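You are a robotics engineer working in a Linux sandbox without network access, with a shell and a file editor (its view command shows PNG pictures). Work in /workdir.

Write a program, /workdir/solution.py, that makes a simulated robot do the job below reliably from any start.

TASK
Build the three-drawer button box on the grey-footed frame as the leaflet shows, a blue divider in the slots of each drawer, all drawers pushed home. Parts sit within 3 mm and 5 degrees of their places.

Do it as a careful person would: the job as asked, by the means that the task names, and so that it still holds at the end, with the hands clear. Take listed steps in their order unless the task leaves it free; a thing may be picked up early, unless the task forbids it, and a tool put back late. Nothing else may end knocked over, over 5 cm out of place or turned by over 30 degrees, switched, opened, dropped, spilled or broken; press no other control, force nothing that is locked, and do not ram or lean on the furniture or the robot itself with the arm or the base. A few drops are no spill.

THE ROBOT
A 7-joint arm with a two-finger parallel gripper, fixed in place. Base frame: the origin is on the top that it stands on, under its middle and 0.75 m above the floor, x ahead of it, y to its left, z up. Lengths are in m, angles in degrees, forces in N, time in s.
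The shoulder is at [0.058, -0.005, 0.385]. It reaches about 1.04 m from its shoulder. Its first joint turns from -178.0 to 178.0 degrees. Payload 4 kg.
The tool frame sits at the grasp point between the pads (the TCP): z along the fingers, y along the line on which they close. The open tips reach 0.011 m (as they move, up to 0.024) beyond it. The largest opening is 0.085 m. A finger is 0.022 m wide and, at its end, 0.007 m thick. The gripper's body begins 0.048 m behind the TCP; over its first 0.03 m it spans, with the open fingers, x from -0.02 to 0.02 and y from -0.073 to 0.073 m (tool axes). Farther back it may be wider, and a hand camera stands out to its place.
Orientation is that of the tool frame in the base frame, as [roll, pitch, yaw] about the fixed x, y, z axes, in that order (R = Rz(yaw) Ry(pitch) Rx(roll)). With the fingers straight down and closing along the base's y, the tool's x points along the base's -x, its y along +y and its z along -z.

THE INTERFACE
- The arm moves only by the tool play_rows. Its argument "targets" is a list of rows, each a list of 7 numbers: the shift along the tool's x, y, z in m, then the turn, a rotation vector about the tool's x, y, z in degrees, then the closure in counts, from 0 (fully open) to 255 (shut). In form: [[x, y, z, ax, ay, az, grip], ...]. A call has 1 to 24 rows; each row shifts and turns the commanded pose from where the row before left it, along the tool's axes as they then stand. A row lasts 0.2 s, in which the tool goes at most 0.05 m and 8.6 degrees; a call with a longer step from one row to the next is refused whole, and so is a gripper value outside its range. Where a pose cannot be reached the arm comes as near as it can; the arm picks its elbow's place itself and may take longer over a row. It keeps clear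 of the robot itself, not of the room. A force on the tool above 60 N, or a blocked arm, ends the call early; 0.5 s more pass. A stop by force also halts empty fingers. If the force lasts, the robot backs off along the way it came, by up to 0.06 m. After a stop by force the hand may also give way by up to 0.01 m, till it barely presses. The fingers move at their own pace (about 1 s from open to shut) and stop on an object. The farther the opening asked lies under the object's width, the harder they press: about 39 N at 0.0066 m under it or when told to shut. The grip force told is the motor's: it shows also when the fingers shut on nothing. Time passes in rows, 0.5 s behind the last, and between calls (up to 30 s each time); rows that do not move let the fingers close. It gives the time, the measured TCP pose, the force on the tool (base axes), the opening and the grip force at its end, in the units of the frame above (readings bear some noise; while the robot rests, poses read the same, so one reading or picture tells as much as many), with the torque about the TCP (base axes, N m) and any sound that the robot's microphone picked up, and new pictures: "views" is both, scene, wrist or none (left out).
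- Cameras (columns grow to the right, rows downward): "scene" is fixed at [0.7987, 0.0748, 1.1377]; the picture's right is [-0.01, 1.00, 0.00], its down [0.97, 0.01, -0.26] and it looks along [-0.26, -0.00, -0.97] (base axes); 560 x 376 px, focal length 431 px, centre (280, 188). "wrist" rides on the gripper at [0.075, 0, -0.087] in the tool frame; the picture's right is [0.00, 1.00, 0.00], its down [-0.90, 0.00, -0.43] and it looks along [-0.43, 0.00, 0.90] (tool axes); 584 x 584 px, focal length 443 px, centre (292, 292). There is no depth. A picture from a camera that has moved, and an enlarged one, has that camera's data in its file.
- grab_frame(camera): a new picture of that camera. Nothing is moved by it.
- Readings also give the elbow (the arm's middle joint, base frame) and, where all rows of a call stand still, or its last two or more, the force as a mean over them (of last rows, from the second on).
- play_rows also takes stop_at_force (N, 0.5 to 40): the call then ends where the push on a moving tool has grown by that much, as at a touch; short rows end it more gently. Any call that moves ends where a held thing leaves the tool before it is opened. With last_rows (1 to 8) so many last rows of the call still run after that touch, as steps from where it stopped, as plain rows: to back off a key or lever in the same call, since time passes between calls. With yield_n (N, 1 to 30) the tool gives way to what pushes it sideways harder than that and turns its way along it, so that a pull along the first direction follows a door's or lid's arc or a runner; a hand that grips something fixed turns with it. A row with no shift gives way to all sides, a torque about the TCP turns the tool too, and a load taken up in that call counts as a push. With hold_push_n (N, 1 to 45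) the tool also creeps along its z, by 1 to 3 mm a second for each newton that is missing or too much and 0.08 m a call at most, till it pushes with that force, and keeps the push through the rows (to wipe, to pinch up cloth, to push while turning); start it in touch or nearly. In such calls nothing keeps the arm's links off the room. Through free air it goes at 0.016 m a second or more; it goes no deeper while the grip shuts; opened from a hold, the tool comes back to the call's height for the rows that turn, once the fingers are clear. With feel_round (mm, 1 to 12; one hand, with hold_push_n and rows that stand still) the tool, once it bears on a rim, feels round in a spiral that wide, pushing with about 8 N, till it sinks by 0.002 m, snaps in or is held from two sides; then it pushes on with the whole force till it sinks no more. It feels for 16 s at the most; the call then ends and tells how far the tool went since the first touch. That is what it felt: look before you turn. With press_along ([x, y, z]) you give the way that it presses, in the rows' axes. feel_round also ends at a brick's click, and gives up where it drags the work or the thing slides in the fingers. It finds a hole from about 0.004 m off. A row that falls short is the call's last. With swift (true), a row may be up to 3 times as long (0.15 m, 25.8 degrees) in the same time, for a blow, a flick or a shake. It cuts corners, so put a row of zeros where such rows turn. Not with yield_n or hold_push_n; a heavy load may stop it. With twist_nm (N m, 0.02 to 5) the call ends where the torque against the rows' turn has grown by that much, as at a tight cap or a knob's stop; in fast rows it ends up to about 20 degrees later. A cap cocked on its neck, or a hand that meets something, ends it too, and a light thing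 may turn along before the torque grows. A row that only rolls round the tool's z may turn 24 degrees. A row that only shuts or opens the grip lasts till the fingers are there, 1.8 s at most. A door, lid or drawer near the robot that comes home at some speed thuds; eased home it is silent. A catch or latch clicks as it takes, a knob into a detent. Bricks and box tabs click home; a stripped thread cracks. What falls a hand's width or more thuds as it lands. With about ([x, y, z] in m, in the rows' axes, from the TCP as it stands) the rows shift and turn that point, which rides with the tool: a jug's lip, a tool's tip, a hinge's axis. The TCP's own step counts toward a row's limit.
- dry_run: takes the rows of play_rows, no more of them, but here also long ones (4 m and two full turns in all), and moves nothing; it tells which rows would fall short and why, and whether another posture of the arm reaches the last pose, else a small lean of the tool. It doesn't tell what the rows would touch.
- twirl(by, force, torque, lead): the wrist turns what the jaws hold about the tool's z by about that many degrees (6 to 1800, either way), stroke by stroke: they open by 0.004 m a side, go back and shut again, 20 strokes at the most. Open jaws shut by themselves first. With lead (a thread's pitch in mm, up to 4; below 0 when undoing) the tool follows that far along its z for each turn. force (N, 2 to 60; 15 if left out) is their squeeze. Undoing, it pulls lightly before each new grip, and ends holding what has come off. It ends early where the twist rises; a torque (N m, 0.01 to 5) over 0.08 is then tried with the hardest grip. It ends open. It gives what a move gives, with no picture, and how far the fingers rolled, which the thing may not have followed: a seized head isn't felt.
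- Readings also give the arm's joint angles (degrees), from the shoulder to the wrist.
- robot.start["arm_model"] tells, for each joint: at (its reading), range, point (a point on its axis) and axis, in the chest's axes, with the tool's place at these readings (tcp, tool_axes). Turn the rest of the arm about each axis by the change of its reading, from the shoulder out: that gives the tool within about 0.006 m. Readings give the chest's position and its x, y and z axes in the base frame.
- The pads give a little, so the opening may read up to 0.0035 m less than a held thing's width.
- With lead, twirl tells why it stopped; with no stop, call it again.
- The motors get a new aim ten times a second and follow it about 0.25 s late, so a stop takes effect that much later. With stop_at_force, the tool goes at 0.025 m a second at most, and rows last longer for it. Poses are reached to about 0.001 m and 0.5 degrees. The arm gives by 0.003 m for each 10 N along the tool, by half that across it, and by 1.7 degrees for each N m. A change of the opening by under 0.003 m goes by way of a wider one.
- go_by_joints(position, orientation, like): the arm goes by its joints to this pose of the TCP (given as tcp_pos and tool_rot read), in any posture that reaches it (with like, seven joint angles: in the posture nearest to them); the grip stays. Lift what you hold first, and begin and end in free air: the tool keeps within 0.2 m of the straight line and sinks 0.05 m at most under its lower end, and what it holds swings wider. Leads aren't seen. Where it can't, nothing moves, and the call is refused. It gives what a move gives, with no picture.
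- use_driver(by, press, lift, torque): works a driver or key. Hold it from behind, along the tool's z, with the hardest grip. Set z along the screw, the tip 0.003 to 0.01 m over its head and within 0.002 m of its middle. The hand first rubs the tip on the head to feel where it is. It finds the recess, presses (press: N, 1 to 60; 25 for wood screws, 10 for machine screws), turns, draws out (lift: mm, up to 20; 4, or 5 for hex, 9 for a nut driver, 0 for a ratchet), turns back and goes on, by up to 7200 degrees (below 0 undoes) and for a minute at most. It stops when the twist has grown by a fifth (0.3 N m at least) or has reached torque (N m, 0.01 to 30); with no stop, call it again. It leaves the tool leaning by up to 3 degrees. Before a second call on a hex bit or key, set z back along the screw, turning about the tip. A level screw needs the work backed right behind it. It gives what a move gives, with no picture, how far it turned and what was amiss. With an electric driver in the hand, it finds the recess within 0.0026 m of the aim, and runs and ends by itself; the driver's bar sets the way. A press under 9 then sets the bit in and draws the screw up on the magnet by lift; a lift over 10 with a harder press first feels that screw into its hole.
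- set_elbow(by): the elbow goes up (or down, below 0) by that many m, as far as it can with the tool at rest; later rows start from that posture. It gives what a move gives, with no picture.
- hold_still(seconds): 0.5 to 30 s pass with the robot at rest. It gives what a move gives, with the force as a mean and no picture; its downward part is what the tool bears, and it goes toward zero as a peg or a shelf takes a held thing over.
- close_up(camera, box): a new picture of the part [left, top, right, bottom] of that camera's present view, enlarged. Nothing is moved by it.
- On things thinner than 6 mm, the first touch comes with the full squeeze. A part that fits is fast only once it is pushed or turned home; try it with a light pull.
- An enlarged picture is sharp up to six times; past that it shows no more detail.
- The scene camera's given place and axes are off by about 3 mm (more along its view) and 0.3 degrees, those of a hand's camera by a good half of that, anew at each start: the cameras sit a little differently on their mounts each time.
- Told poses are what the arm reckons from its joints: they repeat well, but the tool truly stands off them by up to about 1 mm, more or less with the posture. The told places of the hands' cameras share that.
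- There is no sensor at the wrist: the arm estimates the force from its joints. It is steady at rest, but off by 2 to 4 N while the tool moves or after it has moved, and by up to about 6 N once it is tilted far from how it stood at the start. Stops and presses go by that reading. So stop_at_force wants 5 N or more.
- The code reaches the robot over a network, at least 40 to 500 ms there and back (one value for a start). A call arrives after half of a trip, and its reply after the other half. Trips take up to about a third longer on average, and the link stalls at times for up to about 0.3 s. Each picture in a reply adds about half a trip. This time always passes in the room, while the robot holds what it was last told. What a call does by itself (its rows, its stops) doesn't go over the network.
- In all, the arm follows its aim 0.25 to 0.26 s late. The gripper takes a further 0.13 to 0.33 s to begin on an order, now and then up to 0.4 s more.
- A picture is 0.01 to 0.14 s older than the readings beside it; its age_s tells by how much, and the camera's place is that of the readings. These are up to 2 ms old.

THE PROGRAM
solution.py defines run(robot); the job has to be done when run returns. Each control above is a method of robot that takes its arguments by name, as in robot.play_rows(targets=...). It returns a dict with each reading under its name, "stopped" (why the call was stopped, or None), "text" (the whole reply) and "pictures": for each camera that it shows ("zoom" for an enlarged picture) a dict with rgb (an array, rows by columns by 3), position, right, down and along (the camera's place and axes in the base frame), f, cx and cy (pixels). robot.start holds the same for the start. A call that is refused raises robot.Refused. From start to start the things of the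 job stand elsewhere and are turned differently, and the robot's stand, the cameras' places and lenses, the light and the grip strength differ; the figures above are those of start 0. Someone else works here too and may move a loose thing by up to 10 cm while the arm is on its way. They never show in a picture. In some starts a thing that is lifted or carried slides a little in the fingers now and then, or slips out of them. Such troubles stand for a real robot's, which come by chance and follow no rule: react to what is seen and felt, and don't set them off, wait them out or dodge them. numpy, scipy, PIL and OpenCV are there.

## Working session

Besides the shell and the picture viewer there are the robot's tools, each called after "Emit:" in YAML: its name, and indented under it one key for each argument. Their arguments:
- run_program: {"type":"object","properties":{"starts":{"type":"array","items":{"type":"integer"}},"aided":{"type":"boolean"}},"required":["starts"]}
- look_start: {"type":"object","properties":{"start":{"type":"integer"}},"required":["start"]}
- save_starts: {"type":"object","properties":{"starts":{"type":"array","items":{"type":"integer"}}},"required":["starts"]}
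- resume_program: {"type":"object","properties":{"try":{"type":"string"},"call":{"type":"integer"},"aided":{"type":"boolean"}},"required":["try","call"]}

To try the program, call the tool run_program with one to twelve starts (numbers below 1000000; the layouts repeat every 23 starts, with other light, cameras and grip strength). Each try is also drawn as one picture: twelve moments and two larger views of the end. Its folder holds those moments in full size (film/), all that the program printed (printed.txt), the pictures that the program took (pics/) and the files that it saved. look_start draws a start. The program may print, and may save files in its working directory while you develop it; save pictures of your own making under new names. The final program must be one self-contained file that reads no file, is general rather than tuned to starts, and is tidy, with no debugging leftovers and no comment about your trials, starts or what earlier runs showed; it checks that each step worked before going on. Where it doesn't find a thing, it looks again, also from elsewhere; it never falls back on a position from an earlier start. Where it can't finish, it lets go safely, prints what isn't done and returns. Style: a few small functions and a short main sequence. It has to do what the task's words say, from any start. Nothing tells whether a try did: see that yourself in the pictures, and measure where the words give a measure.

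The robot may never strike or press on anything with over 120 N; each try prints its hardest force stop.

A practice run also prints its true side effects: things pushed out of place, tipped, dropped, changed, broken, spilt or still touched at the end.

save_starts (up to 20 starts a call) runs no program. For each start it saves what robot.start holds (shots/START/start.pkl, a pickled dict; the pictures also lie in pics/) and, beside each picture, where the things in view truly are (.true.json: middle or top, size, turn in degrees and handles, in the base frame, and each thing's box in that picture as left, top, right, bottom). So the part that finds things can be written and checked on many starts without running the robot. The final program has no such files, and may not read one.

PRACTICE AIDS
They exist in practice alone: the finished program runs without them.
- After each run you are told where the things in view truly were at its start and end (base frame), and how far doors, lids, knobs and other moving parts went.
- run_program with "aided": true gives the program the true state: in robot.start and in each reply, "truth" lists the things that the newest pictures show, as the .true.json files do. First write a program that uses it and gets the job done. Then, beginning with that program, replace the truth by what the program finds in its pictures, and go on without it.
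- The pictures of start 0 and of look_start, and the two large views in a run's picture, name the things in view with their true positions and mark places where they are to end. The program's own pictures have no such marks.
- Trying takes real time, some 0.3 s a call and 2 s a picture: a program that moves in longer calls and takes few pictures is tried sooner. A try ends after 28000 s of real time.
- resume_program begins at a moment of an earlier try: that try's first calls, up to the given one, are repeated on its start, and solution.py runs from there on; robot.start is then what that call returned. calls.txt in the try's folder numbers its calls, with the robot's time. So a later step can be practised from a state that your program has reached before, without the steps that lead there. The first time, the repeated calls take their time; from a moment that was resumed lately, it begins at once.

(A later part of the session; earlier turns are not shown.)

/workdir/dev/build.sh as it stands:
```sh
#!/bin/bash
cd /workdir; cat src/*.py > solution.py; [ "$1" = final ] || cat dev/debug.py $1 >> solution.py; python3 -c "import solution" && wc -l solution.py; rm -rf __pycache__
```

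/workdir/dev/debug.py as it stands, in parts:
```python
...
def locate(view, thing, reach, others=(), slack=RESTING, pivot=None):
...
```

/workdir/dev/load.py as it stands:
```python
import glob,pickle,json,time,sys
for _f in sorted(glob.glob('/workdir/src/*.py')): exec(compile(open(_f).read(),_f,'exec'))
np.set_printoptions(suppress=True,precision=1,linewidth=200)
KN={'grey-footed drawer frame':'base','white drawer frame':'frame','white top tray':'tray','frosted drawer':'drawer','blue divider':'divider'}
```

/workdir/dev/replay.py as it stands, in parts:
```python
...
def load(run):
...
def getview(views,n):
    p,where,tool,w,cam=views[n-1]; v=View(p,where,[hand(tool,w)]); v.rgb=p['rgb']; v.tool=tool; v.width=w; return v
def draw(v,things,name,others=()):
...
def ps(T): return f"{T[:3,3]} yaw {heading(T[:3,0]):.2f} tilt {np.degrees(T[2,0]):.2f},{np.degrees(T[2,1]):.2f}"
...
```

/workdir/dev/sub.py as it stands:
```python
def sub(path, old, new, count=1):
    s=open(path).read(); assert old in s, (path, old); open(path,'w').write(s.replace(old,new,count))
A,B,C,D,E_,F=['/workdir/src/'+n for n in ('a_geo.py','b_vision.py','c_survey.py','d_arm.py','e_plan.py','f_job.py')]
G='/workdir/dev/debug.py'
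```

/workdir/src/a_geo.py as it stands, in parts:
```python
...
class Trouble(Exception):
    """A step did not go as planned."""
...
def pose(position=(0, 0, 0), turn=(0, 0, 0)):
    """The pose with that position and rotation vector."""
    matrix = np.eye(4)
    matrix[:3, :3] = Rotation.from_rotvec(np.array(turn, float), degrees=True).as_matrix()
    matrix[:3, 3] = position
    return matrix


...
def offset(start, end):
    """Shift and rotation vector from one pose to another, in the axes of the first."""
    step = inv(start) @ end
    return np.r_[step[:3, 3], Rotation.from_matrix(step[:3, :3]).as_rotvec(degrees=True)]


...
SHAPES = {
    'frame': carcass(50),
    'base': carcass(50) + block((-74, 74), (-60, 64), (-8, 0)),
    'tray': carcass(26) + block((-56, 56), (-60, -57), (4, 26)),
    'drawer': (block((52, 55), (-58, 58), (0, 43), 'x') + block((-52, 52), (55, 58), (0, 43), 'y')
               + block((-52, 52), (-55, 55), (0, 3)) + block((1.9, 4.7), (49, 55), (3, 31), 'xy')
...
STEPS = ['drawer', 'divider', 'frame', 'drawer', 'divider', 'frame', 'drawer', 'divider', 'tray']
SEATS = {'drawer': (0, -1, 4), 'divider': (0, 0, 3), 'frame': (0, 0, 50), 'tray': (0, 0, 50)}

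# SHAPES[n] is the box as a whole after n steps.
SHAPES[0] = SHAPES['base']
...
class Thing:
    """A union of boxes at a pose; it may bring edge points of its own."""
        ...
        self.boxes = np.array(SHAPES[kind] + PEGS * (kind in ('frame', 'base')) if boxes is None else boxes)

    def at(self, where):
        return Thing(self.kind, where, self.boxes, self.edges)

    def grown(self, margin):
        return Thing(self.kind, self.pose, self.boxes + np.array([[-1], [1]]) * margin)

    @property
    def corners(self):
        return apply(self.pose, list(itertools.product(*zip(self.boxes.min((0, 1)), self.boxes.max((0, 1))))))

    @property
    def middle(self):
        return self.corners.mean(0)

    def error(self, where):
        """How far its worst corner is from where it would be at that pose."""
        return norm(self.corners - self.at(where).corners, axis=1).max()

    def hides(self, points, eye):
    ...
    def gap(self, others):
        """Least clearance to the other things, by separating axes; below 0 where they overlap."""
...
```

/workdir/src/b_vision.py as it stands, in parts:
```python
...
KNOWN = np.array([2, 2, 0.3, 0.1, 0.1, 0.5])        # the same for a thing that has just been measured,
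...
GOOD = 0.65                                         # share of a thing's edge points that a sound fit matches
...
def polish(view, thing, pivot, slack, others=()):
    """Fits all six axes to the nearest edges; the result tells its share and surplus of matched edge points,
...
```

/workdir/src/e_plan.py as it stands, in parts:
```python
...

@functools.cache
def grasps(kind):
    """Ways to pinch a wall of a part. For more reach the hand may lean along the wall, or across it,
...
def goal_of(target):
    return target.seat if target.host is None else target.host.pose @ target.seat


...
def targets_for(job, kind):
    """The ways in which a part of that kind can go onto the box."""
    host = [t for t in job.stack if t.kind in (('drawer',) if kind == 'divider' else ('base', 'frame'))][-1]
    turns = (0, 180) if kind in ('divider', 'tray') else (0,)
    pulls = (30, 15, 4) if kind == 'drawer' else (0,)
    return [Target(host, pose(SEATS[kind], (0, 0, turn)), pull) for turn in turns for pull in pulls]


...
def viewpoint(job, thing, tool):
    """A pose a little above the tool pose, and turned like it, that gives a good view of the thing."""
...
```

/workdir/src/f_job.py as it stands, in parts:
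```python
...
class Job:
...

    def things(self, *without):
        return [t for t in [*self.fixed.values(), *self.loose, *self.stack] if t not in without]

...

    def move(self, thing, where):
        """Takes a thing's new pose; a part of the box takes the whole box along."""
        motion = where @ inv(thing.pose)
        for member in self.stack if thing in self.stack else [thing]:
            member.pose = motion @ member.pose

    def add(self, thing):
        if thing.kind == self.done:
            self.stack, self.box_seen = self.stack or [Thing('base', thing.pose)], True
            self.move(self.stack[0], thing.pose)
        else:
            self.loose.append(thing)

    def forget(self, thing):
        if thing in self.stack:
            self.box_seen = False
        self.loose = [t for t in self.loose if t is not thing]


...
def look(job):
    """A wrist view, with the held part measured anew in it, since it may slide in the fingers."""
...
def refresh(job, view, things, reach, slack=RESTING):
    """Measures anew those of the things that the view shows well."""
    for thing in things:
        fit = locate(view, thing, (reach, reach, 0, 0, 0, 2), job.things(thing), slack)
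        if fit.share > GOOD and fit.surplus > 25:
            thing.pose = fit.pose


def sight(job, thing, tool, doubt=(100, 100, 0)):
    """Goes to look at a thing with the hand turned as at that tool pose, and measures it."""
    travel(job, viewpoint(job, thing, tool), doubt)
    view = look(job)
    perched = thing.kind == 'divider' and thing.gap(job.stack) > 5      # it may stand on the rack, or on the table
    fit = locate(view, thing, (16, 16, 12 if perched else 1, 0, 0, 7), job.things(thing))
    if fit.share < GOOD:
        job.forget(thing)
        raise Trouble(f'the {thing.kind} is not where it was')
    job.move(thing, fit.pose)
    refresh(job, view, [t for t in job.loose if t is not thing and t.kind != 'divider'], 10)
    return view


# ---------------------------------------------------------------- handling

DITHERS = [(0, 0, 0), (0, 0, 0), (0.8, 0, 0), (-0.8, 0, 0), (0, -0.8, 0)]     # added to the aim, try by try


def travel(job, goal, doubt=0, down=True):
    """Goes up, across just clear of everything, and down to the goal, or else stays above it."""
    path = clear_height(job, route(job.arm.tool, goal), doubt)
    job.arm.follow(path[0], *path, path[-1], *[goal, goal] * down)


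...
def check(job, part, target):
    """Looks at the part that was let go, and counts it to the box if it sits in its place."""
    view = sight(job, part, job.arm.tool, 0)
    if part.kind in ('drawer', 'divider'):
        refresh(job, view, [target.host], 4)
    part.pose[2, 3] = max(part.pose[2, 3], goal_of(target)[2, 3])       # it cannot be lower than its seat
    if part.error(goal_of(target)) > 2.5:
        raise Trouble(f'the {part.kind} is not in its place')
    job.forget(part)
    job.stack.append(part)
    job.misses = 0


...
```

View /tmp/m110.png

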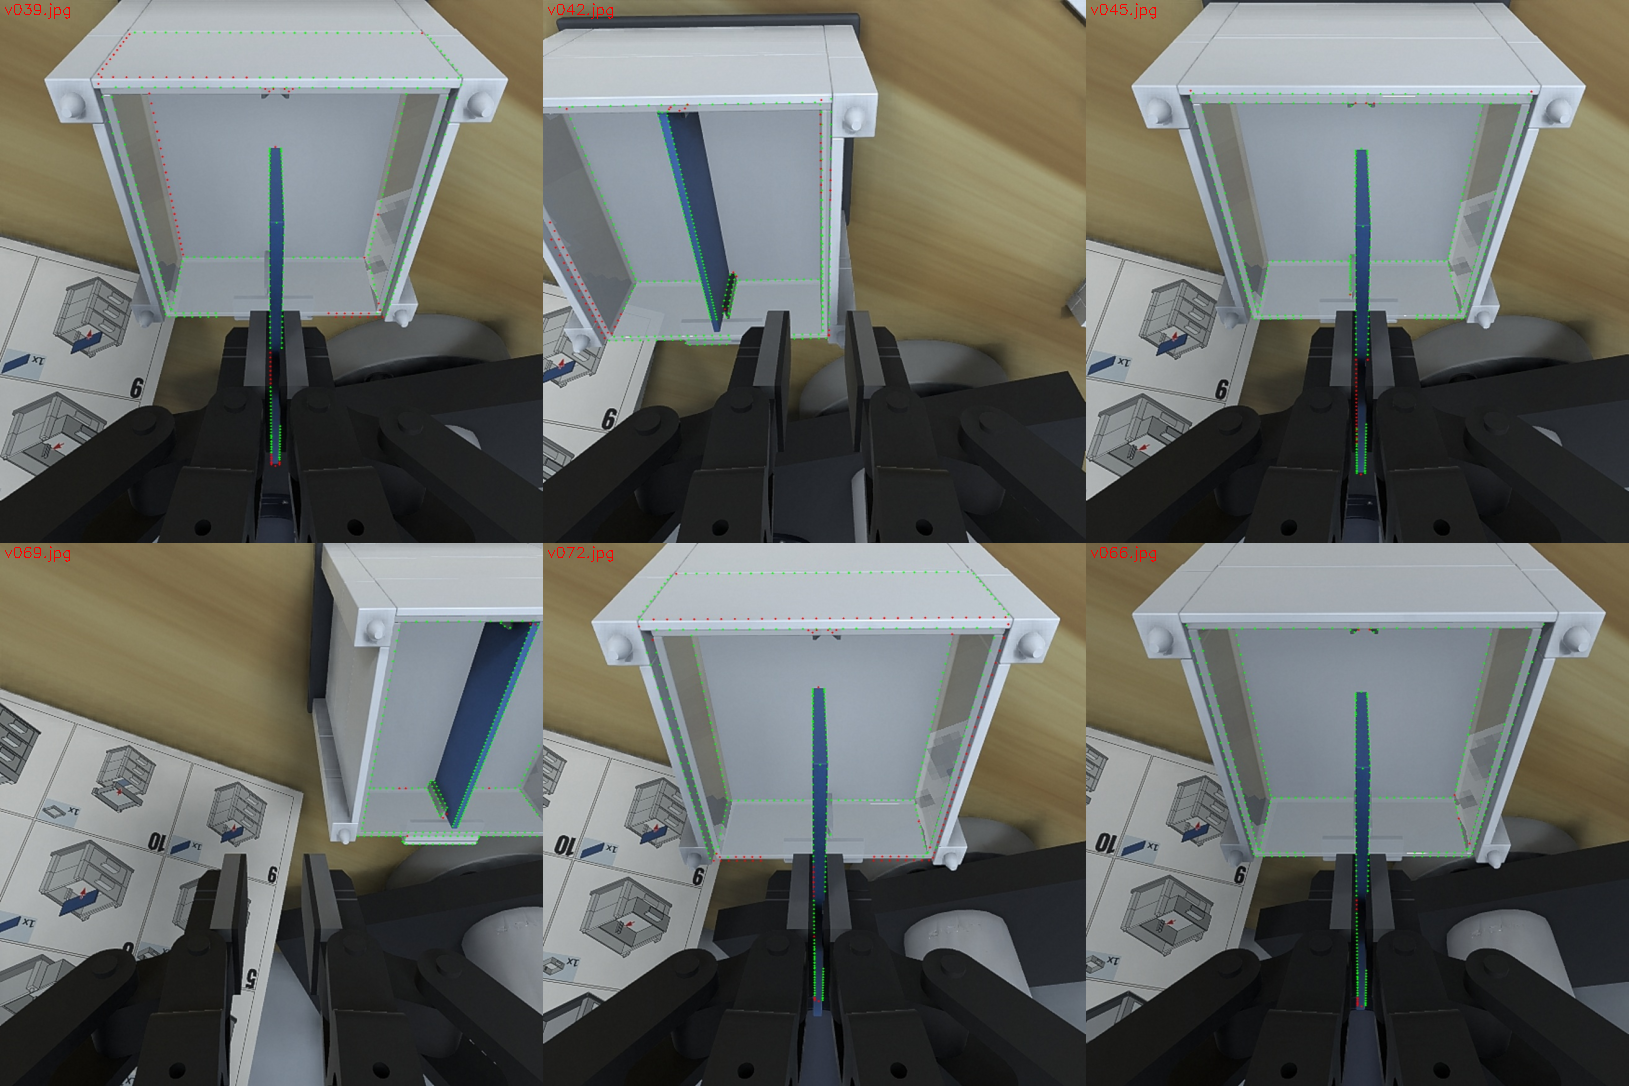

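```bash
cd /workdir && for s in 2 4 12; do echo == $s; grep -E "^Step|error|STOP|SLID|TOO|survey|sight (drawer|base|frame|divider).*(yaw)" runs/017_start$s/printed.txt | grep -E "^Step|check|STOP|TOO|survey|sight drawer" | cut -c1-170; done
```

```text
== 2
[   0.0 c0] survey {'drawer': 3, 'divider': 3, 'frame': 2, 'tray': 1, 0: 1}
[  36.4 c14]    v10 sight drawer share 0.90 n 374 d [ 2.2 -3.3 -0.5] [-0.02, -0.42, 0.2] [461.3 213.8  -0.5] yaw 143.20 tilt 0.42,-0.03
[  75.2 c32]    v15 sight drawer share 0.75 n 315 d [0.1 0.2 0.1] [-0.19, -0.03, -0.2] [517.4 -43.9  11.7] yaw -133.55 tilt -0.00,0.04
[  75.2 c32]    check error drawer 0.7 [0.3 0.1 0.1] [0.2 0.3 0. ]
[  97.2 c42]    v18 sight drawer share 0.92 n 257 d [-0.4 -0.3 -0.2] [-0.29, 0.06, -0.07] [517.4 -43.4  11.5] yaw -133.63 tilt -0.06,-0.25
[ 118.2 c53]    check error divider 1.1 [-0.6  0.1 -0. ] [ 0.5 -0.3 -0.1]
[ 155.2 c73]    check error frame 0.6 [ 0.1 -0.4  0.2] [ 0.1 -0.  -0. ]
[ 163.8 c76]    v28 sight drawer share 0.14 n 353 d [10.4 -8.3  0.7] [0.03, 0.06, 8.16] [641.3  69.8   0.9] yaw 57.76 tilt 0.31,0.43
Step 4: the drawer is not where it was
[ 166.1 c78] survey {'drawer': 1}
[ 183.3 c85]    v31 sight drawer share 0.81 n 371 d [-2.  -0.3 -0.3] [-0.15, 0.27, -0.13] [667.3 100.5  -0.3] yaw 50.06 tilt -0.27,-0.15
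[ 223.6 c102]    v36 sight drawer share 0.84 n 337 d [-0.3  0.2  0.1] [0.02, -0.15, 0.05] [518.8 -43.6  61.6] yaw -133.69 tilt -0.02,0.07
[ 223.6 c102]    check error drawer 0.6 [-0.1  0.1  0. ] [ 0.1 -0.2 -0.2]
[ 254.5 c114]    v39 sight drawer share 0.91 n 256 d [ 0.2 -0.4 -0.3] [-0.32, 0.07, -0.03] [518.3 -43.5  61.3] yaw -133.71 tilt -0.09,-0.25
[ 274.8 c125]    check error divider 1.4 [ 0.7 -0.6 -0. ] [-0.   0.9 -0. ]
[ 313.6 c145]    check error frame 0.8 [0.2 0.2 0. ] [ 0.3 -0.2 -0.2]
[ 321.4 c148]    v49 sight drawer share 0.87 n 438 d [2.  4.  1.9] [-0.21, -0.64, -0.07] [743.5 207.5  -0.3] yaw 60.59 tilt 0.47,-0.27
[ 363.9 c167]    v54 sight drawer share 0.84 n 326 d [-0.   0.   0.5] [0.28, -0.04, 0.09] [518.2 -44.7 111.5] yaw -133.66 tilt 0.35,-0.23
[ 363.9 c167]    check error drawer 0.7 [-0.6 -0.   0.1] [-0.   0.   0.1]
[ 389.8 c178]    v57 sight drawer share 0.95 n 228 d [-0.9 -0.2  0. ] [-0.08, 0.31, 0.01] [518.7 -43.9 111.6] yaw -133.65 tilt 0.03,-0.31
[ 410.4 c189]    check error divider 2.8 [-2.7 -0.4 -0. ] [ 0.2  0.2 -0.1]
Step 8: the divider is not in its place
[ 429.6 c201]    v63 sight drawer share 0.89 n 231 d [-0.5  1.2  0. ] [0.17, -0.05, -0.07] [519.7 -43.3 111.4] yaw -133.62 tilt -0.06,-0.32
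[ 449.8 c212]    check error divider 1.3 [-1.2 -0.2 -0. ] [ 0.2  0.2 -0.1]
[ 492.9 c233]    check error tray 0.5 [0.2 0.1 0.2] [-0.2 -0.  -0. ]
== 4
[   0.0 c0] survey {'drawer': 3, 'divider': 3, 'frame': 2, 'tray': 1, 0: 1}
[  37.4 c14]    v10 sight drawer share 0.81 n 383 d [ 0.4 -1.9 -0.6] [-0.24, 0.13, 0.13] [645.6 138.3  -0.6] yaw 51.68 tilt -0.13,-0.24
[  77.6 c33]    v15 sight drawer share 0.92 n 321 d [ 0.3  0.2 -0.5] [-0.37, 0.07, 0.19] [388.6 120.6  11.8] yaw -108.20 tilt -0.00,-0.10
[  77.6 c33]    check error drawer 0.3 [-0.  -0.1  0.3] [-0.  -0.   0.1]
[ 105.8 c45]    v18 sight drawer share 0.93 n 259 d [-0.   0.  -0.4] [-0.11, 0.01, -0.08] [388.7 120.6  11.3] yaw -108.28 tilt -0.01,-0.21
[ 125.3 c56]    check error divider 0.7 [ 0.3 -0.5  0.1] [-0.1 -0.3  0.2]
[ 166.2 c77]    check error frame 0.7 [0.3 0.4 0. ] [ 0.3 -0.2  0.1]
[ 173.9 c80]    v28 sight drawer share 0.81 n 375 d [-0.2  0.3  0.7] [-0.02, 0.26, -0.07] [486.  271.3  -0.4] yaw 49.68 tilt -0.09,-0.12
[ 213.7 c99]    v33 sight drawer share 0.92 n 312 d [ 0.1 -0.3 -0.1] [-0.24, 0.04, 0.0] [388.9 119.8  61.5] yaw -108.37 tilt -0.21,-0.09
[ 213.7 c99]    check error drawer 0.8 [ 0.5 -0.2  0.2] [-0.1  0.1 -0.2]
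[ 241.5 c111]    v36 sight drawer share 0.93 n 256 d [-0.2  0.2 -0.1] [-0.12, -0.1, -0.02] [389.1 120.   61.4] yaw -108.39 tilt -0.11,-0.21
[ 261.2 c122]    check error divider 0.9 [-0.4 -0.1 -0. ] [ 0.6  0.  -0.2]
[ 301.5 c143]    check error frame 0.3 [-0.1  0.2  0. ] [ 0.1 -0.   0.1]
[ 301.5 c143] survey {}
[ 323.4 c149]    v47 sight drawer share 0.91 n 372 d [-0.3  2.2  0.4] [0.33, -0.03, -0.01] [780.5 263.8  -0.6] yaw 99.71 tilt 0.02,0.05
[ 347.2 c160]    v49 sight drawer share 0.92 n 379 d [-0.5 -0.1 -0.6] [0.01, -0.18, -0.22] [540.5  59.7  -0.6] yaw 134.78 tilt 0.18,0.01
[ 386.1 c179]    v54 sight drawer share 0.92 n 322 d [ 0.3  0.2 -0.2] [-0.18, -0.18, -0.13] [389.6 119.3 111.8] yaw -108.13 tilt 0.05,0.07
[ 386.1 c179]    check error drawer 0.5 [ 0.1 -0.   0.4] [-0.  0.  0.]
[ 409.6 c190]    v57 sight drawer share 0.94 n 233 d [-0.1 -0.1 -0.3] [0.06, 0.11, 0.04] [389.5 119.4 111.4] yaw -108.09 tilt -0.06,0.14
[ 428.9 c201]    check error divider 2.7 [ 2.2  1.1 -0. ] [-0.1  0.1 -0.1]
Step 8: the divider is not in its place
[ 447.6 c213]    v63 sight drawer share 0.94 n 228 d [ 1.3 -0.4 -0.1] [-0.13, -0.23, 0.09] [388.8 118.6 111.5] yaw -108.10 tilt -0.05,-0.11
[ 467.0 c224]    check error divider 0.6 [-0.2  0.  -0. ] [-0.1 -0.4 -0.2]
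[ 504.2 c244]    check error tray 0.8 [0.1 0.1 0.2] [-0.  -0.2  0.3]
== 12
[   0.0 c0] survey {'drawer': 3, 'divider': 3, 'frame': 2, 'tray': 1, 0: 1}
[  37.2 c14]    v10 sight drawer share 0.91 n 369 d [ 2.4  4.2 -0.5] [-0.0, -0.25, 0.16] [424.6 473.3  -0.5] yaw 176.99 tilt 0.25,-0.00
[  75.2 c32]    v15 sight drawer share 0.94 n 309 d [ 0.4 -0.2 -0.3] [-0.08, -0.43, 0.02] [403.4 295.7  11.4] yaw 99.67 tilt 0.22,-0.15
[  75.2 c32]    check error drawer 1.1 [-0.7 -0.3  0.1] [-0.1 -0.1  0.3]
[ 104.7 c44]    v18 sight drawer share 0.92 n 303 d [0.  0.3 0.1] [0.3, 0.11, -0.06] [403.  295.7  11.5] yaw 99.61 tilt 0.11,0.15
[ 125.0 c55]    check error divider 1.0 [-0.3  0.1 -0. ] [ 0.3 -0.7 -0.2]
[ 161.1 c75]    check error frame 1.5 [ 0.6 -0.7 -0. ] [-0.5  0.3  0.1]
[ 170.1 c78]    v28 sight drawer share 0.84 n 367 d [-1.1 -1.2  1.1] [-0.16, 0.24, -0.11] [247.3 484.9  -0.6] yaw 90.08 tilt -0.07,0.02
[ 207.2 c96]    v33 sight drawer share 0.80 n 313 d [ 0.2  0.1 -0. ] [-0.17, 0.06, -0.05] [402.2 295.1  61.6] yaw 99.31 tilt 0.05,-0.06
[ 207.2 c96]    check error drawer 0.9 [-0.5 -0.   0.1] [-0.  -0.2 -0.1]
[ 229.1 c106]    v36 sight drawer share 0.79 n 287 d [ 1.6 -0.7  4.4] [0.28, 0.08, 0.07] [402.6 296.7  66. ] yaw 99.38 tilt -0.04,0.22
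[ 248.4 c117]    check error divider 0.7 [-0.2  0.2  0. ] [-0.2  1.   0.1]
[ 284.4 c137]    check error frame 1.1 [ 0.4 -0.7  0. ] [ 0.1 -0.1 -0.1]
[ 284.4 c137] survey {}
[ 302.8 c142]    v47 sight drawer share 0.95 n 417 d [1.  0.3 0.4] [0.01, -0.08, -0.04] [412.2 692.1  -0.4] yaw 154.36 tilt -0.13,-0.01
[ 331.6 c154]    v49 sight drawer share 0.86 n 376 d [ 0.4 -0.5 -0.5] [-0.03, 0.16, -0.33] [ 460.4 -276.5   -0.5] yaw -0.33 tilt -0.16,-0.03
[ 373.9 c173]    v54 sight drawer share 0.95 n 456 d [ 0.   0.2 -0.3] [-0.03, -0.0, 0.01] [401.1 296.7 111.4] yaw 99.26 tilt 0.15,0.12
[ 373.9 c173]    check error drawer 1.0 [0.9 0.1 0. ] [ 0.1 -0.3 -0.1]
[ 403.1 c186]    v57 sight drawer share 0.61 n 382 d [-1.  -1.2  4.9] [0.21, 0.34, -0.2] [402.5 295.9 116.4] yaw 99.06 tilt -0.19,0.33
Step 8: the drawer is not where it was
[ 404.5 c187] survey {7: 1}
[ 415.2 c192]    v60 sight drawer share 0.67 n 244 d [-3.4 -2.9  3.1] [0.26, -0.02, -0.03] [404.2 296.2 116.1] yaw 99.39 tilt -0.18,-0.19
[ 434.6 c203]    check error divider 2.9 [-0.5 -2.8  0. ] [0.1 0.1 0. ]
Step 8: the divider is not in its place
[ 453.4 c215]    v66 sight drawer share 0.79 n 290 d [-0.3  1.7  1.4] [0.3, -0.7, 0.19] [402.6 295.7 117.6] yaw 99.58 tilt 0.53,0.11
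[ 472.8 c226]    check error divider 3.0 [-2.4 -0.8 -0. ] [-0.5  0.   0.4]
Step 8: the divider is not in its place
[ 490.7 c238]    v72 sight drawer share 0.81 n 252 d [ 2.9  0.3 -1.1] [0.12, 0.29, 0.07] [401.3 296.8 116.6] yaw 99.45 tilt 0.17,0.45
[ 510.0 c249]    check error divider 2.6 [ 1.9 -1.  -0. ] [0.  0.7 0. ]
Step 8: the divider is not in its place
[ 528.6 c261]    v78 sight drawer share 0.93 n 190 d [-1.9 -0.4 -4.3] [-0.15, 0.04, -0.06] [402.1 296.4 111.5] yaw 99.38 tilt -0.06,0.32
[ 548.3 c272]    check error divider 0.8 [-0.   0.2  0. ] [ 0.6 -0.3 -0.4]
[ 586.2 c293]    check error tray 1.0 [-0.2 -0.2  0.4] [ 0.1 -0.2  0.3]
```

```bash
cd /workdir && cp -r src /tmp/src_v17 && cat > /tmp/ed.py <<'EOF'
exec(open('dev/sub.py').read())
s=open(A).read()
a=s.index("# SHAPES[n] is the box"); b=s.index("@functools.cache\ndef edge_points")
s=s[:a]+'''# Each part's place in the box, and as SHAPES[n] the box as a whole after n steps.
PLACES = [np.zeros(3)] + [np.add(SEATS[kind], (0, 0, n // 3 * 50)) + np.multiply(SEATS['drawer'], kind == 'divider')
                          for n, kind in enumerate(STEPS)]
SHAPES.update({n: [box + place for kind, place in zip(['base', *STEPS[:n]], PLACES) for box in SHAPES[kind]]
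               for n in range(len(PLACES))})


'''+s[b:]
open(A,'w').write(s)
s=open(F).read()
a=s.index("    def move(self, thing, where):"); b=s.index("    def forget(self, thing):")
s=s[:a]+'''    def add(self, thing):
        """Takes note of a loose part, or of where the box as a whole stands."""
        if thing.kind == self.done:
            self.stack, self.box_seen = self.stack or [Thing('base', thing.pose)], True
            for part, place in zip(self.stack, PLACES):
                part.pose = thing.pose @ pose(place)
        else:
            self.loose.append(thing)

'''+s[b:]
a=s.index("def sight(job"); b=s.index("# ---------------------------------------------------------------- handling")
s=s[:a]+'''def sight(job, thing, tool, doubt=(100, 100, 0)):
    """Goes to look at a thing with the hand turned as at that tool pose, and measures it."""
    travel(job, viewpoint(job, thing, tool), doubt)
    view = look(job)
    if thing in job.stack:
        fit = locate(view, Thing(job.done, job.stack[0].pose), (16, 16, 0, 0, 0, 7), job.things(*job.stack))
    else:
        perched = thing.kind == 'divider' and thing.gap(job.stack) > 5      # it may stand on the rack, or on the table
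        fit = locate(view, thing, (16, 16, 12 * perched, 0, 0, 7), job.things(thing))
    if fit.share < GOOD:
        job.forget(thing)
        raise Trouble(f'the {thing.kind} is not where it was')
    if thing in job.stack:
        job.add(fit)
        refresh(job, view, [thing], 1.5, KNOWN)
    else:
        thing.pose = fit.pose
    refresh(job, view, [t for t in job.loose if t is not thing and t.kind != 'divider'], 10)
    return view


'''+s[b:]
open(F,'w').write(s)
sub(F,'''        refresh(job, view, [target.host], 4)
    part.pose[2, 3] = max(part.pose[2, 3], goal_of(target)[2, 3])       # it cannot be lower than its seat
''','''        refresh(job, view, [target.host], 3, KNOWN)
    free, seated = (polish(view, part.at(p), p, KNOWN, job.things(part)) for p in (part.pose, goal_of(target)))
    if seated.share > free.share - 0.05:    # seen nearly edge-on, a part fits several poses alike
        part.pose = seated.pose
''')
EOF
python3 /tmp/ed.py; cat > /tmp/t1.py <<'EOF'
exec(open('dev/replay.py').read())
def test(run,items):
    start,log,views=load(run)
    for n,done,p,yaw,held in items:
        v=getview(views,n); base=pose(p,(0,0,yaw))
        for d in ((0,0,0),(5,-4,2),(-9,7,-3)):
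            t0=time.time()
            fit=locate(v,Thing(done,base@pose((d[0],d[1],0),(0,0,d[2]))),(16,16,0,0,0,7))
            stack=[Thing(k,fit.pose@pose(pl)) for k,pl in zip(['base',*STEPS[:done]],PLACES)]
            h=stack[-1]
            f2=locate(v,h,(1.5,1.5,0,0,0,2),stack[:-1],KNOWN)
            print(n,f'{fit.share:.2f} {fit.count}',ps(fit.pose),'| host',f'{f2.share:.2f}',offset(h.pose,f2.pose),f'{time.time()-t0:.1f}s')
        draw(v,[fit],f'/tmp/w{n}.jpg')
test('017_start19',[(39,4,(328,41.5,7.5),-108.3,0),(45,4,(328,41.5,7.5),-108.3,0),(72,7,(328,41.5,7.5),-108.3,0),(66,7,(328,41.5,7.5),-108.3,0),(101,7,(328,41.5,7.5),-108.3,0),(51,5,(328,41.5,7.5),-108.3,0),(60,6,(328,41.5,7.5),-108.3,0)])
test('017_start12',[(36,4,(401,295.5,7.5),99.4,0),(57,7,(401,295.5,7.5),99.4,0),(84,8,(401,295.5,7.5),99.4,0)])
EOF
python3 /tmp/t1.py
```

```text
39 0.90 567 [328.8  40.3   7.3] yaw -108.32 tilt -0.02,0.14 | host 0.91 [-0.1  0.2  0.1  0.1 -0.   0. ] 0.4s
39 0.89 567 [328.9  40.3   7.3] yaw -108.33 tilt -0.03,0.15 | host 0.91 [-0.1  0.2  0.   0.1 -0.   0. ] 0.2s
39 0.89 567 [328.9  40.3   7.3] yaw -108.33 tilt -0.04,0.15 | host 0.91 [-0.1  0.2  0.   0.1 -0.   0. ] 0.2s
45 0.61 573 [328.2  39.8   7.6] yaw -108.17 tilt 0.36,-0.17 | host 0.85 [ 0.6 -0.7 -0.1  0.1  0.1 -0.2] 0.3s
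45 0.61 573 [328.1  39.7   7.6] yaw -108.18 tilt 0.39,-0.20 | host 0.84 [ 0.6 -0.6 -0.1  0.1  0.1 -0.2] 0.2s
45 0.59 574 [328.3  39.9   7.5] yaw -108.45 tilt -0.20,-0.13 | host 0.89 [ 0.1 -0.6  0.   0.1 -0.   0. ] 0.2s
72 0.64 563 [330.   38.7   7.5] yaw -108.41 tilt -0.00,0.30 | host 0.86 [ 0.  0. -0. -0. -0.  0.] 0.6s
72 0.59 567 [329.1  39.7   6.6] yaw -108.59 tilt -0.11,0.05 | host 0.86 [ 0.5  0.5  0.7  0.1 -0.   0.2] 0.4s
72 0.61 560 [329.7  38.6   7.3] yaw -108.09 tilt 0.39,0.30 | host 0.84 [ 0.7  0.1  0.1 -0.   0.1 -0.3] 0.4s
66 0.65 560 [330.7  41.3   8.1] yaw -108.47 tilt -0.40,0.39 | host 0.76 [-0.1  0.  -0.2 -0.  -0.   0. ] 0.5s
66 0.63 557 [329.8  41.    7.5] yaw -108.20 tilt -0.01,0.20 | host 0.82 [-0.1  0.  -0.  -0.   0.  -0.1] 0.4s
66 0.63 562 [329.5  41.2   7.4] yaw -108.47 tilt -0.42,0.10 | host 0.81 [-0.8  0.1 -0.   0.  -0.1  0.2] 0.4s
101 0.91 681 [330.8  39.9   7.4] yaw -108.40 tilt -0.11,-0.01 | host 0.86 [-0.   0.2  0.1  0.1  0.   0. ] 0.5s
101 0.87 681 [330.9  39.9   7.5] yaw -108.41 tilt -0.09,0.04 | host 0.86 [-0.   0.3  0.1  0.   0.   0. ] 0.5s
101 0.87 681 [330.8  39.8   7.5] yaw -108.41 tilt -0.08,0.05 | host 0.86 [-0.   0.3  0.1  0.   0.   0. ] 0.5s
51 0.53 811 [328.4  41.4   7.8] yaw -108.32 tilt -0.31,-0.17 | host 0.38 [ 1.  -0.5 -0.   0.  -0.   0.5] 0.4s
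51 0.55 805 [328.3  41.4   8.8] yaw -108.34 tilt -0.30,0.03 | host 0.32 [ 1.  -0.4 -0.   0.  -0.   1.1] 0.2s
51 0.55 807 [328.3  41.4   8.6] yaw -108.36 tilt -0.27,0.02 | host 0.33 [ 1.  -0.4 -0.   0.  -0.   1.1] 0.3s
60 0.55 364 [328.   41.2   7.5] yaw -108.34 tilt -0.21,-0.01 | host 0.52 [-0.1  0.1  0.1 -0.   0.  -0. ] 0.5s
60 0.54 364 [328.   41.2   7.5] yaw -108.33 tilt -0.21,-0.01 | host 0.52 [-0.1  0.1  0.1 -0.   0.  -0. ] 0.3s
60 0.55 364 [328.   41.2   7.5] yaw -108.34 tilt -0.21,-0.01 | host 0.51 [-0.1  0.1  0.1 -0.   0.  -0. ] 0.3s
36 0.78 646 [401.4 295.2   7.6] yaw 99.40 tilt -0.07,-0.05 | host 0.85 [-0.1 -0.4 -0.   0.  -0.   0. ] 0.3s
36 0.81 644 [401.4 295.    8.1] yaw 99.40 tilt -0.36,-0.04 | host 0.82 [-0.2 -0.5 -0.3 -0.  -0.1  0. ] 0.3s
36 0.80 646 [401.4 295.2   7.7] yaw 99.38 tilt -0.11,-0.06 | host 0.84 [-0.1 -0.4 -0.1  0.  -0.   0.1] 0.3s
57 0.72 944 [400.6 296.3   7.5] yaw 99.53 tilt -0.15,-0.13 | host 0.85 [ 0.3  0.1  0.   0.1 -0.  -0.3] 0.5s
57 0.71 935 [400.4 296.    7.6] yaw 99.22 tilt -0.02,-0.05 | host 0.86 [ 0.8  0.1 -0.1  0.1 -0.   0. ] 0.4s
57 0.72 944 [400.6 296.3   7.5] yaw 99.55 tilt -0.15,-0.13 | host 0.85 [ 0.3  0.1  0.   0.1 -0.  -0.3] 0.4s
84 0.61 844 [401.3 295.4   7. ] yaw 99.40 tilt -0.07,-0.11 | host 0.50 [ 0.2 -0.6 -0.   0.   0.  -0.3] 0.6s
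84 0.61 844 [401.3 295.4   7. ] yaw 99.40 tilt -0.07,-0.11 | host 0.50 [ 0.2 -0.6 -0.   0.   0.  -0.3] 0.4s
84 0.61 844 [401.3 295.4   7. ] yaw 99.40 tilt -0.07,-0.11 | host 0.50 [ 0.2 -0.6 -0.   0.   0.  -0.3] 0.4s
```

```bash
cd /workdir && cat > /tmp/ed.py <<'EOF'
exec(open('dev/sub.py').read())
s=open(F).read()
a=s.index("    def add(self, thing):"); b=s.index("    def forget(self, thing):")
s=s[:a]+'''    def move(self, thing, where):
        """Takes a thing's new pose; a frame of the box takes the whole box along."""
        thing.pose = where
        if thing in self.stack:
            for part, place in zip(self.stack, PLACES):
                part.pose = where @ pose(place - PLACES[self.stack.index(thing)])

    def add(self, thing):
        if thing.kind == self.done:
            self.stack, self.box_seen = self.stack or [Thing('base', thing.pose)], True
            self.move(self.stack[0], thing.pose)
        else:
            self.loose.append(thing)

'''+s[b:]
a=s.index("def sight(job"); b=s.index("# ---------------------------------------------------------------- handling")
s=s[:a]+'''def sight(job, thing, tool, doubt=(100, 100, 0)):
    """Goes to look at a thing with the hand turned as at that tool pose, and measures it.
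    A drawer of the box is found by way of its frame."""
    travel(job, viewpoint(job, thing, tool), doubt)
    view, outer = look(job), job.top_frame if thing in job.stack else thing
    perched = thing.kind == 'divider' and thing.gap(job.stack) > 5      # it may stand on the rack, or on the table
    fit = locate(view, outer, (16, 16, 12 * perched, 0, 0, 7), job.things(outer))
    if fit.share < GOOD:
        job.forget(thing)
        raise Trouble(f'the {thing.kind} is not where it was')
    job.move(outer, fit.pose)
    refresh(job, view, [thing] * (thing is not outer), 1.5, KNOWN)
    refresh(job, view, [t for t in job.loose if t is not thing and t.kind != 'divider'], 10)
    return view


'''+s[b:]
open(F,'w').write(s)
sub(F,'''    def things(self, *without):''','''    @property
    def top_frame(self):
        return [t for t in self.stack if t.kind in ('base', 'frame')][-1]

    def things(self, *without):''')
sub(E_,'''    host = [t for t in job.stack if t.kind in (('drawer',) if kind == 'divider' else ('base', 'frame'))][-1]
''','''    host = job.stack[-1] if kind == 'divider' else job.top_frame
''')
EOF
python3 /tmp/ed.py; cat > /tmp/t1.py <<'EOF'
exec(open('dev/replay.py').read())
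def test(run,items):
    start,log,views=load(run)
    for n,done,p,yaw,held in items:
        v=getview(views,n); base=pose(p,(0,0,yaw))
        for d in ((0,0,0),(5,-4,2),(-9,7,-3)):
            t0=time.time()
            st=lambda b:[Thing(k,b@pose(pl)) for k,pl in zip(['base',*STEPS[:done]],PLACES)]
            stack=st(base@pose((d[0],d[1],0),(0,0,d[2])))
            fit=locate(v,stack[-2],(16,16,0,0,0,7),stack[:-2]+stack[-1:])
            stack=st(fit.pose@pose(-PLACES[done-1]))
            h=stack[-1]
            f2=locate(v,h,(1.5,1.5,0,0,0,2),stack[:-1],KNOWN)
            print(n,f'{fit.share:.2f} {fit.count}',ps(fit.pose),'| host',f'{f2.share:.2f}',offset(h.pose,f2.pose),f'{time.time()-t0:.1f}s')
        draw(v,[fit],f'/tmp/w{n}.jpg')
test('017_start19',[(39,4,(328,41.5,7.5),-108.3,0),(45,4,(328,41.5,7.5),-108.3,0),(72,7,(328,41.5,7.5),-108.3,0),(66,7,(328,41.5,7.5),-108.3,0),(101,7,(328,41.5,7.5),-108.3,0)])
test('017_start12',[(36,4,(401,295.5,7.5),99.4,0),(57,7,(401,295.5,7.5),99.4,0)])
EOF
python3 /tmp/t1.py
```

```text
39 0.76 255 [328.5  40.2  57.4] yaw -108.28 tilt -0.02,0.05 | host 0.91 [-0.3  0.4 -0.   0.1 -0.  -0. ] 0.3s
39 0.76 258 [328.5  40.2  57.4] yaw -108.28 tilt -0.02,0.05 | host 0.91 [-0.3  0.4 -0.   0.1 -0.  -0. ] 0.1s
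39 0.84 230 [328.5  40.2  57.4] yaw -108.30 tilt -0.04,0.08 | host 0.91 [-0.2  0.3 -0.   0.1 -0.  -0. ] 0.1s
45 0.81 255 [328.7  40.2  57.6] yaw -108.35 tilt -0.01,0.02 | host 0.89 [ 0.7 -0.7 -0.   0.1 -0.  -0.1] 0.2s
45 0.81 258 [328.7  40.2  57.6] yaw -108.35 tilt -0.01,0.02 | host 0.89 [ 0.7 -0.7 -0.   0.1 -0.  -0.1] 0.1s
45 0.83 237 [328.7  40.2  57.6] yaw -108.36 tilt -0.01,0.03 | host 0.89 [ 0.7 -0.7  0.   0.1 -0.  -0. ] 0.1s
72 0.76 255 [329.2  39.9 107.5] yaw -108.39 tilt 0.02,0.06 | host 0.86 [ 1.   0.4 -0.   0.1  0.   0. ] 0.2s
72 0.76 258 [329.2  39.9 107.5] yaw -108.39 tilt 0.02,0.06 | host 0.86 [ 1.   0.4 -0.1  0.1  0.   0. ] 0.1s
72 0.81 237 [329.2  39.9 107.5] yaw -108.40 tilt 0.01,0.07 | host 0.86 [ 1.   0.4 -0.1  0.1 -0.   0. ] 0.1s
66 0.77 255 [328.7  40.4 107.4] yaw -108.27 tilt -0.08,0.03 | host 0.82 [-1.   0.4 -0.   0.1  0.   0. ] 0.2s
66 0.76 258 [328.8  40.4 107.4] yaw -108.26 tilt -0.01,0.05 | host 0.82 [-1.   0.4  0.   0.1  0.   0. ] 0.1s
66 0.82 231 [328.8  40.4 107.4] yaw -108.28 tilt -0.04,0.07 | host 0.82 [-1.   0.4  0.   0.1  0.   0. ] 0.1s
101 0.86 259 [330.8  39.7 107.5] yaw -108.43 tilt -0.02,0.16 | host 0.85 [-0.   0.3  0.  -0.   0.   0. ] 0.2s
101 0.86 272 [330.8  39.7 107.5] yaw -108.42 tilt -0.01,0.16 | host 0.85 [-0.   0.3  0.  -0.   0.   0. ] 0.1s
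101 0.90 242 [330.8  39.7 107.5] yaw -108.42 tilt -0.01,0.16 | host 0.86 [-0.   0.3  0.  -0.   0.   0. ] 0.1s
36 0.95 189 [401.2 295.8  57.5] yaw 99.42 tilt 0.01,-0.07 | host 0.92 [-0.6 -0.2  0.   0.1 -0.  -0. ] 0.2s
36 0.95 142 [401.1 295.8  57.5] yaw 99.41 tilt 0.00,0.02 | host 0.93 [-0.6 -0.2 -0.   0.  -0.  -0. ] 0.1s
36 0.87 203 [401.2 295.8  57.5] yaw 99.41 tilt -0.07,-0.05 | host 0.92 [-0.6 -0.2 -0.   0.  -0.  -0. ] 0.1s
57 0.92 250 [400.1 296.  107.5] yaw 99.29 tilt 0.12,0.00 | host 0.86 [ 0.8 -0.1 -0.   0.1  0.  -0.1] 0.2s
57 0.99 206 [400.1 296.  107.5] yaw 99.29 tilt 0.11,0.03 | host 0.86 [ 0.8 -0.1 -0.   0.   0.  -0.1] 0.1s
57 0.82 279 [400.1 296.  107.5] yaw 99.29 tilt 0.14,0.03 | host 0.86 [ 0.8 -0.1 -0.   0.   0.  -0.1] 0.1s
```

```bash
cd /workdir && dev/build.sh
```

```text
1205 solution.py
```

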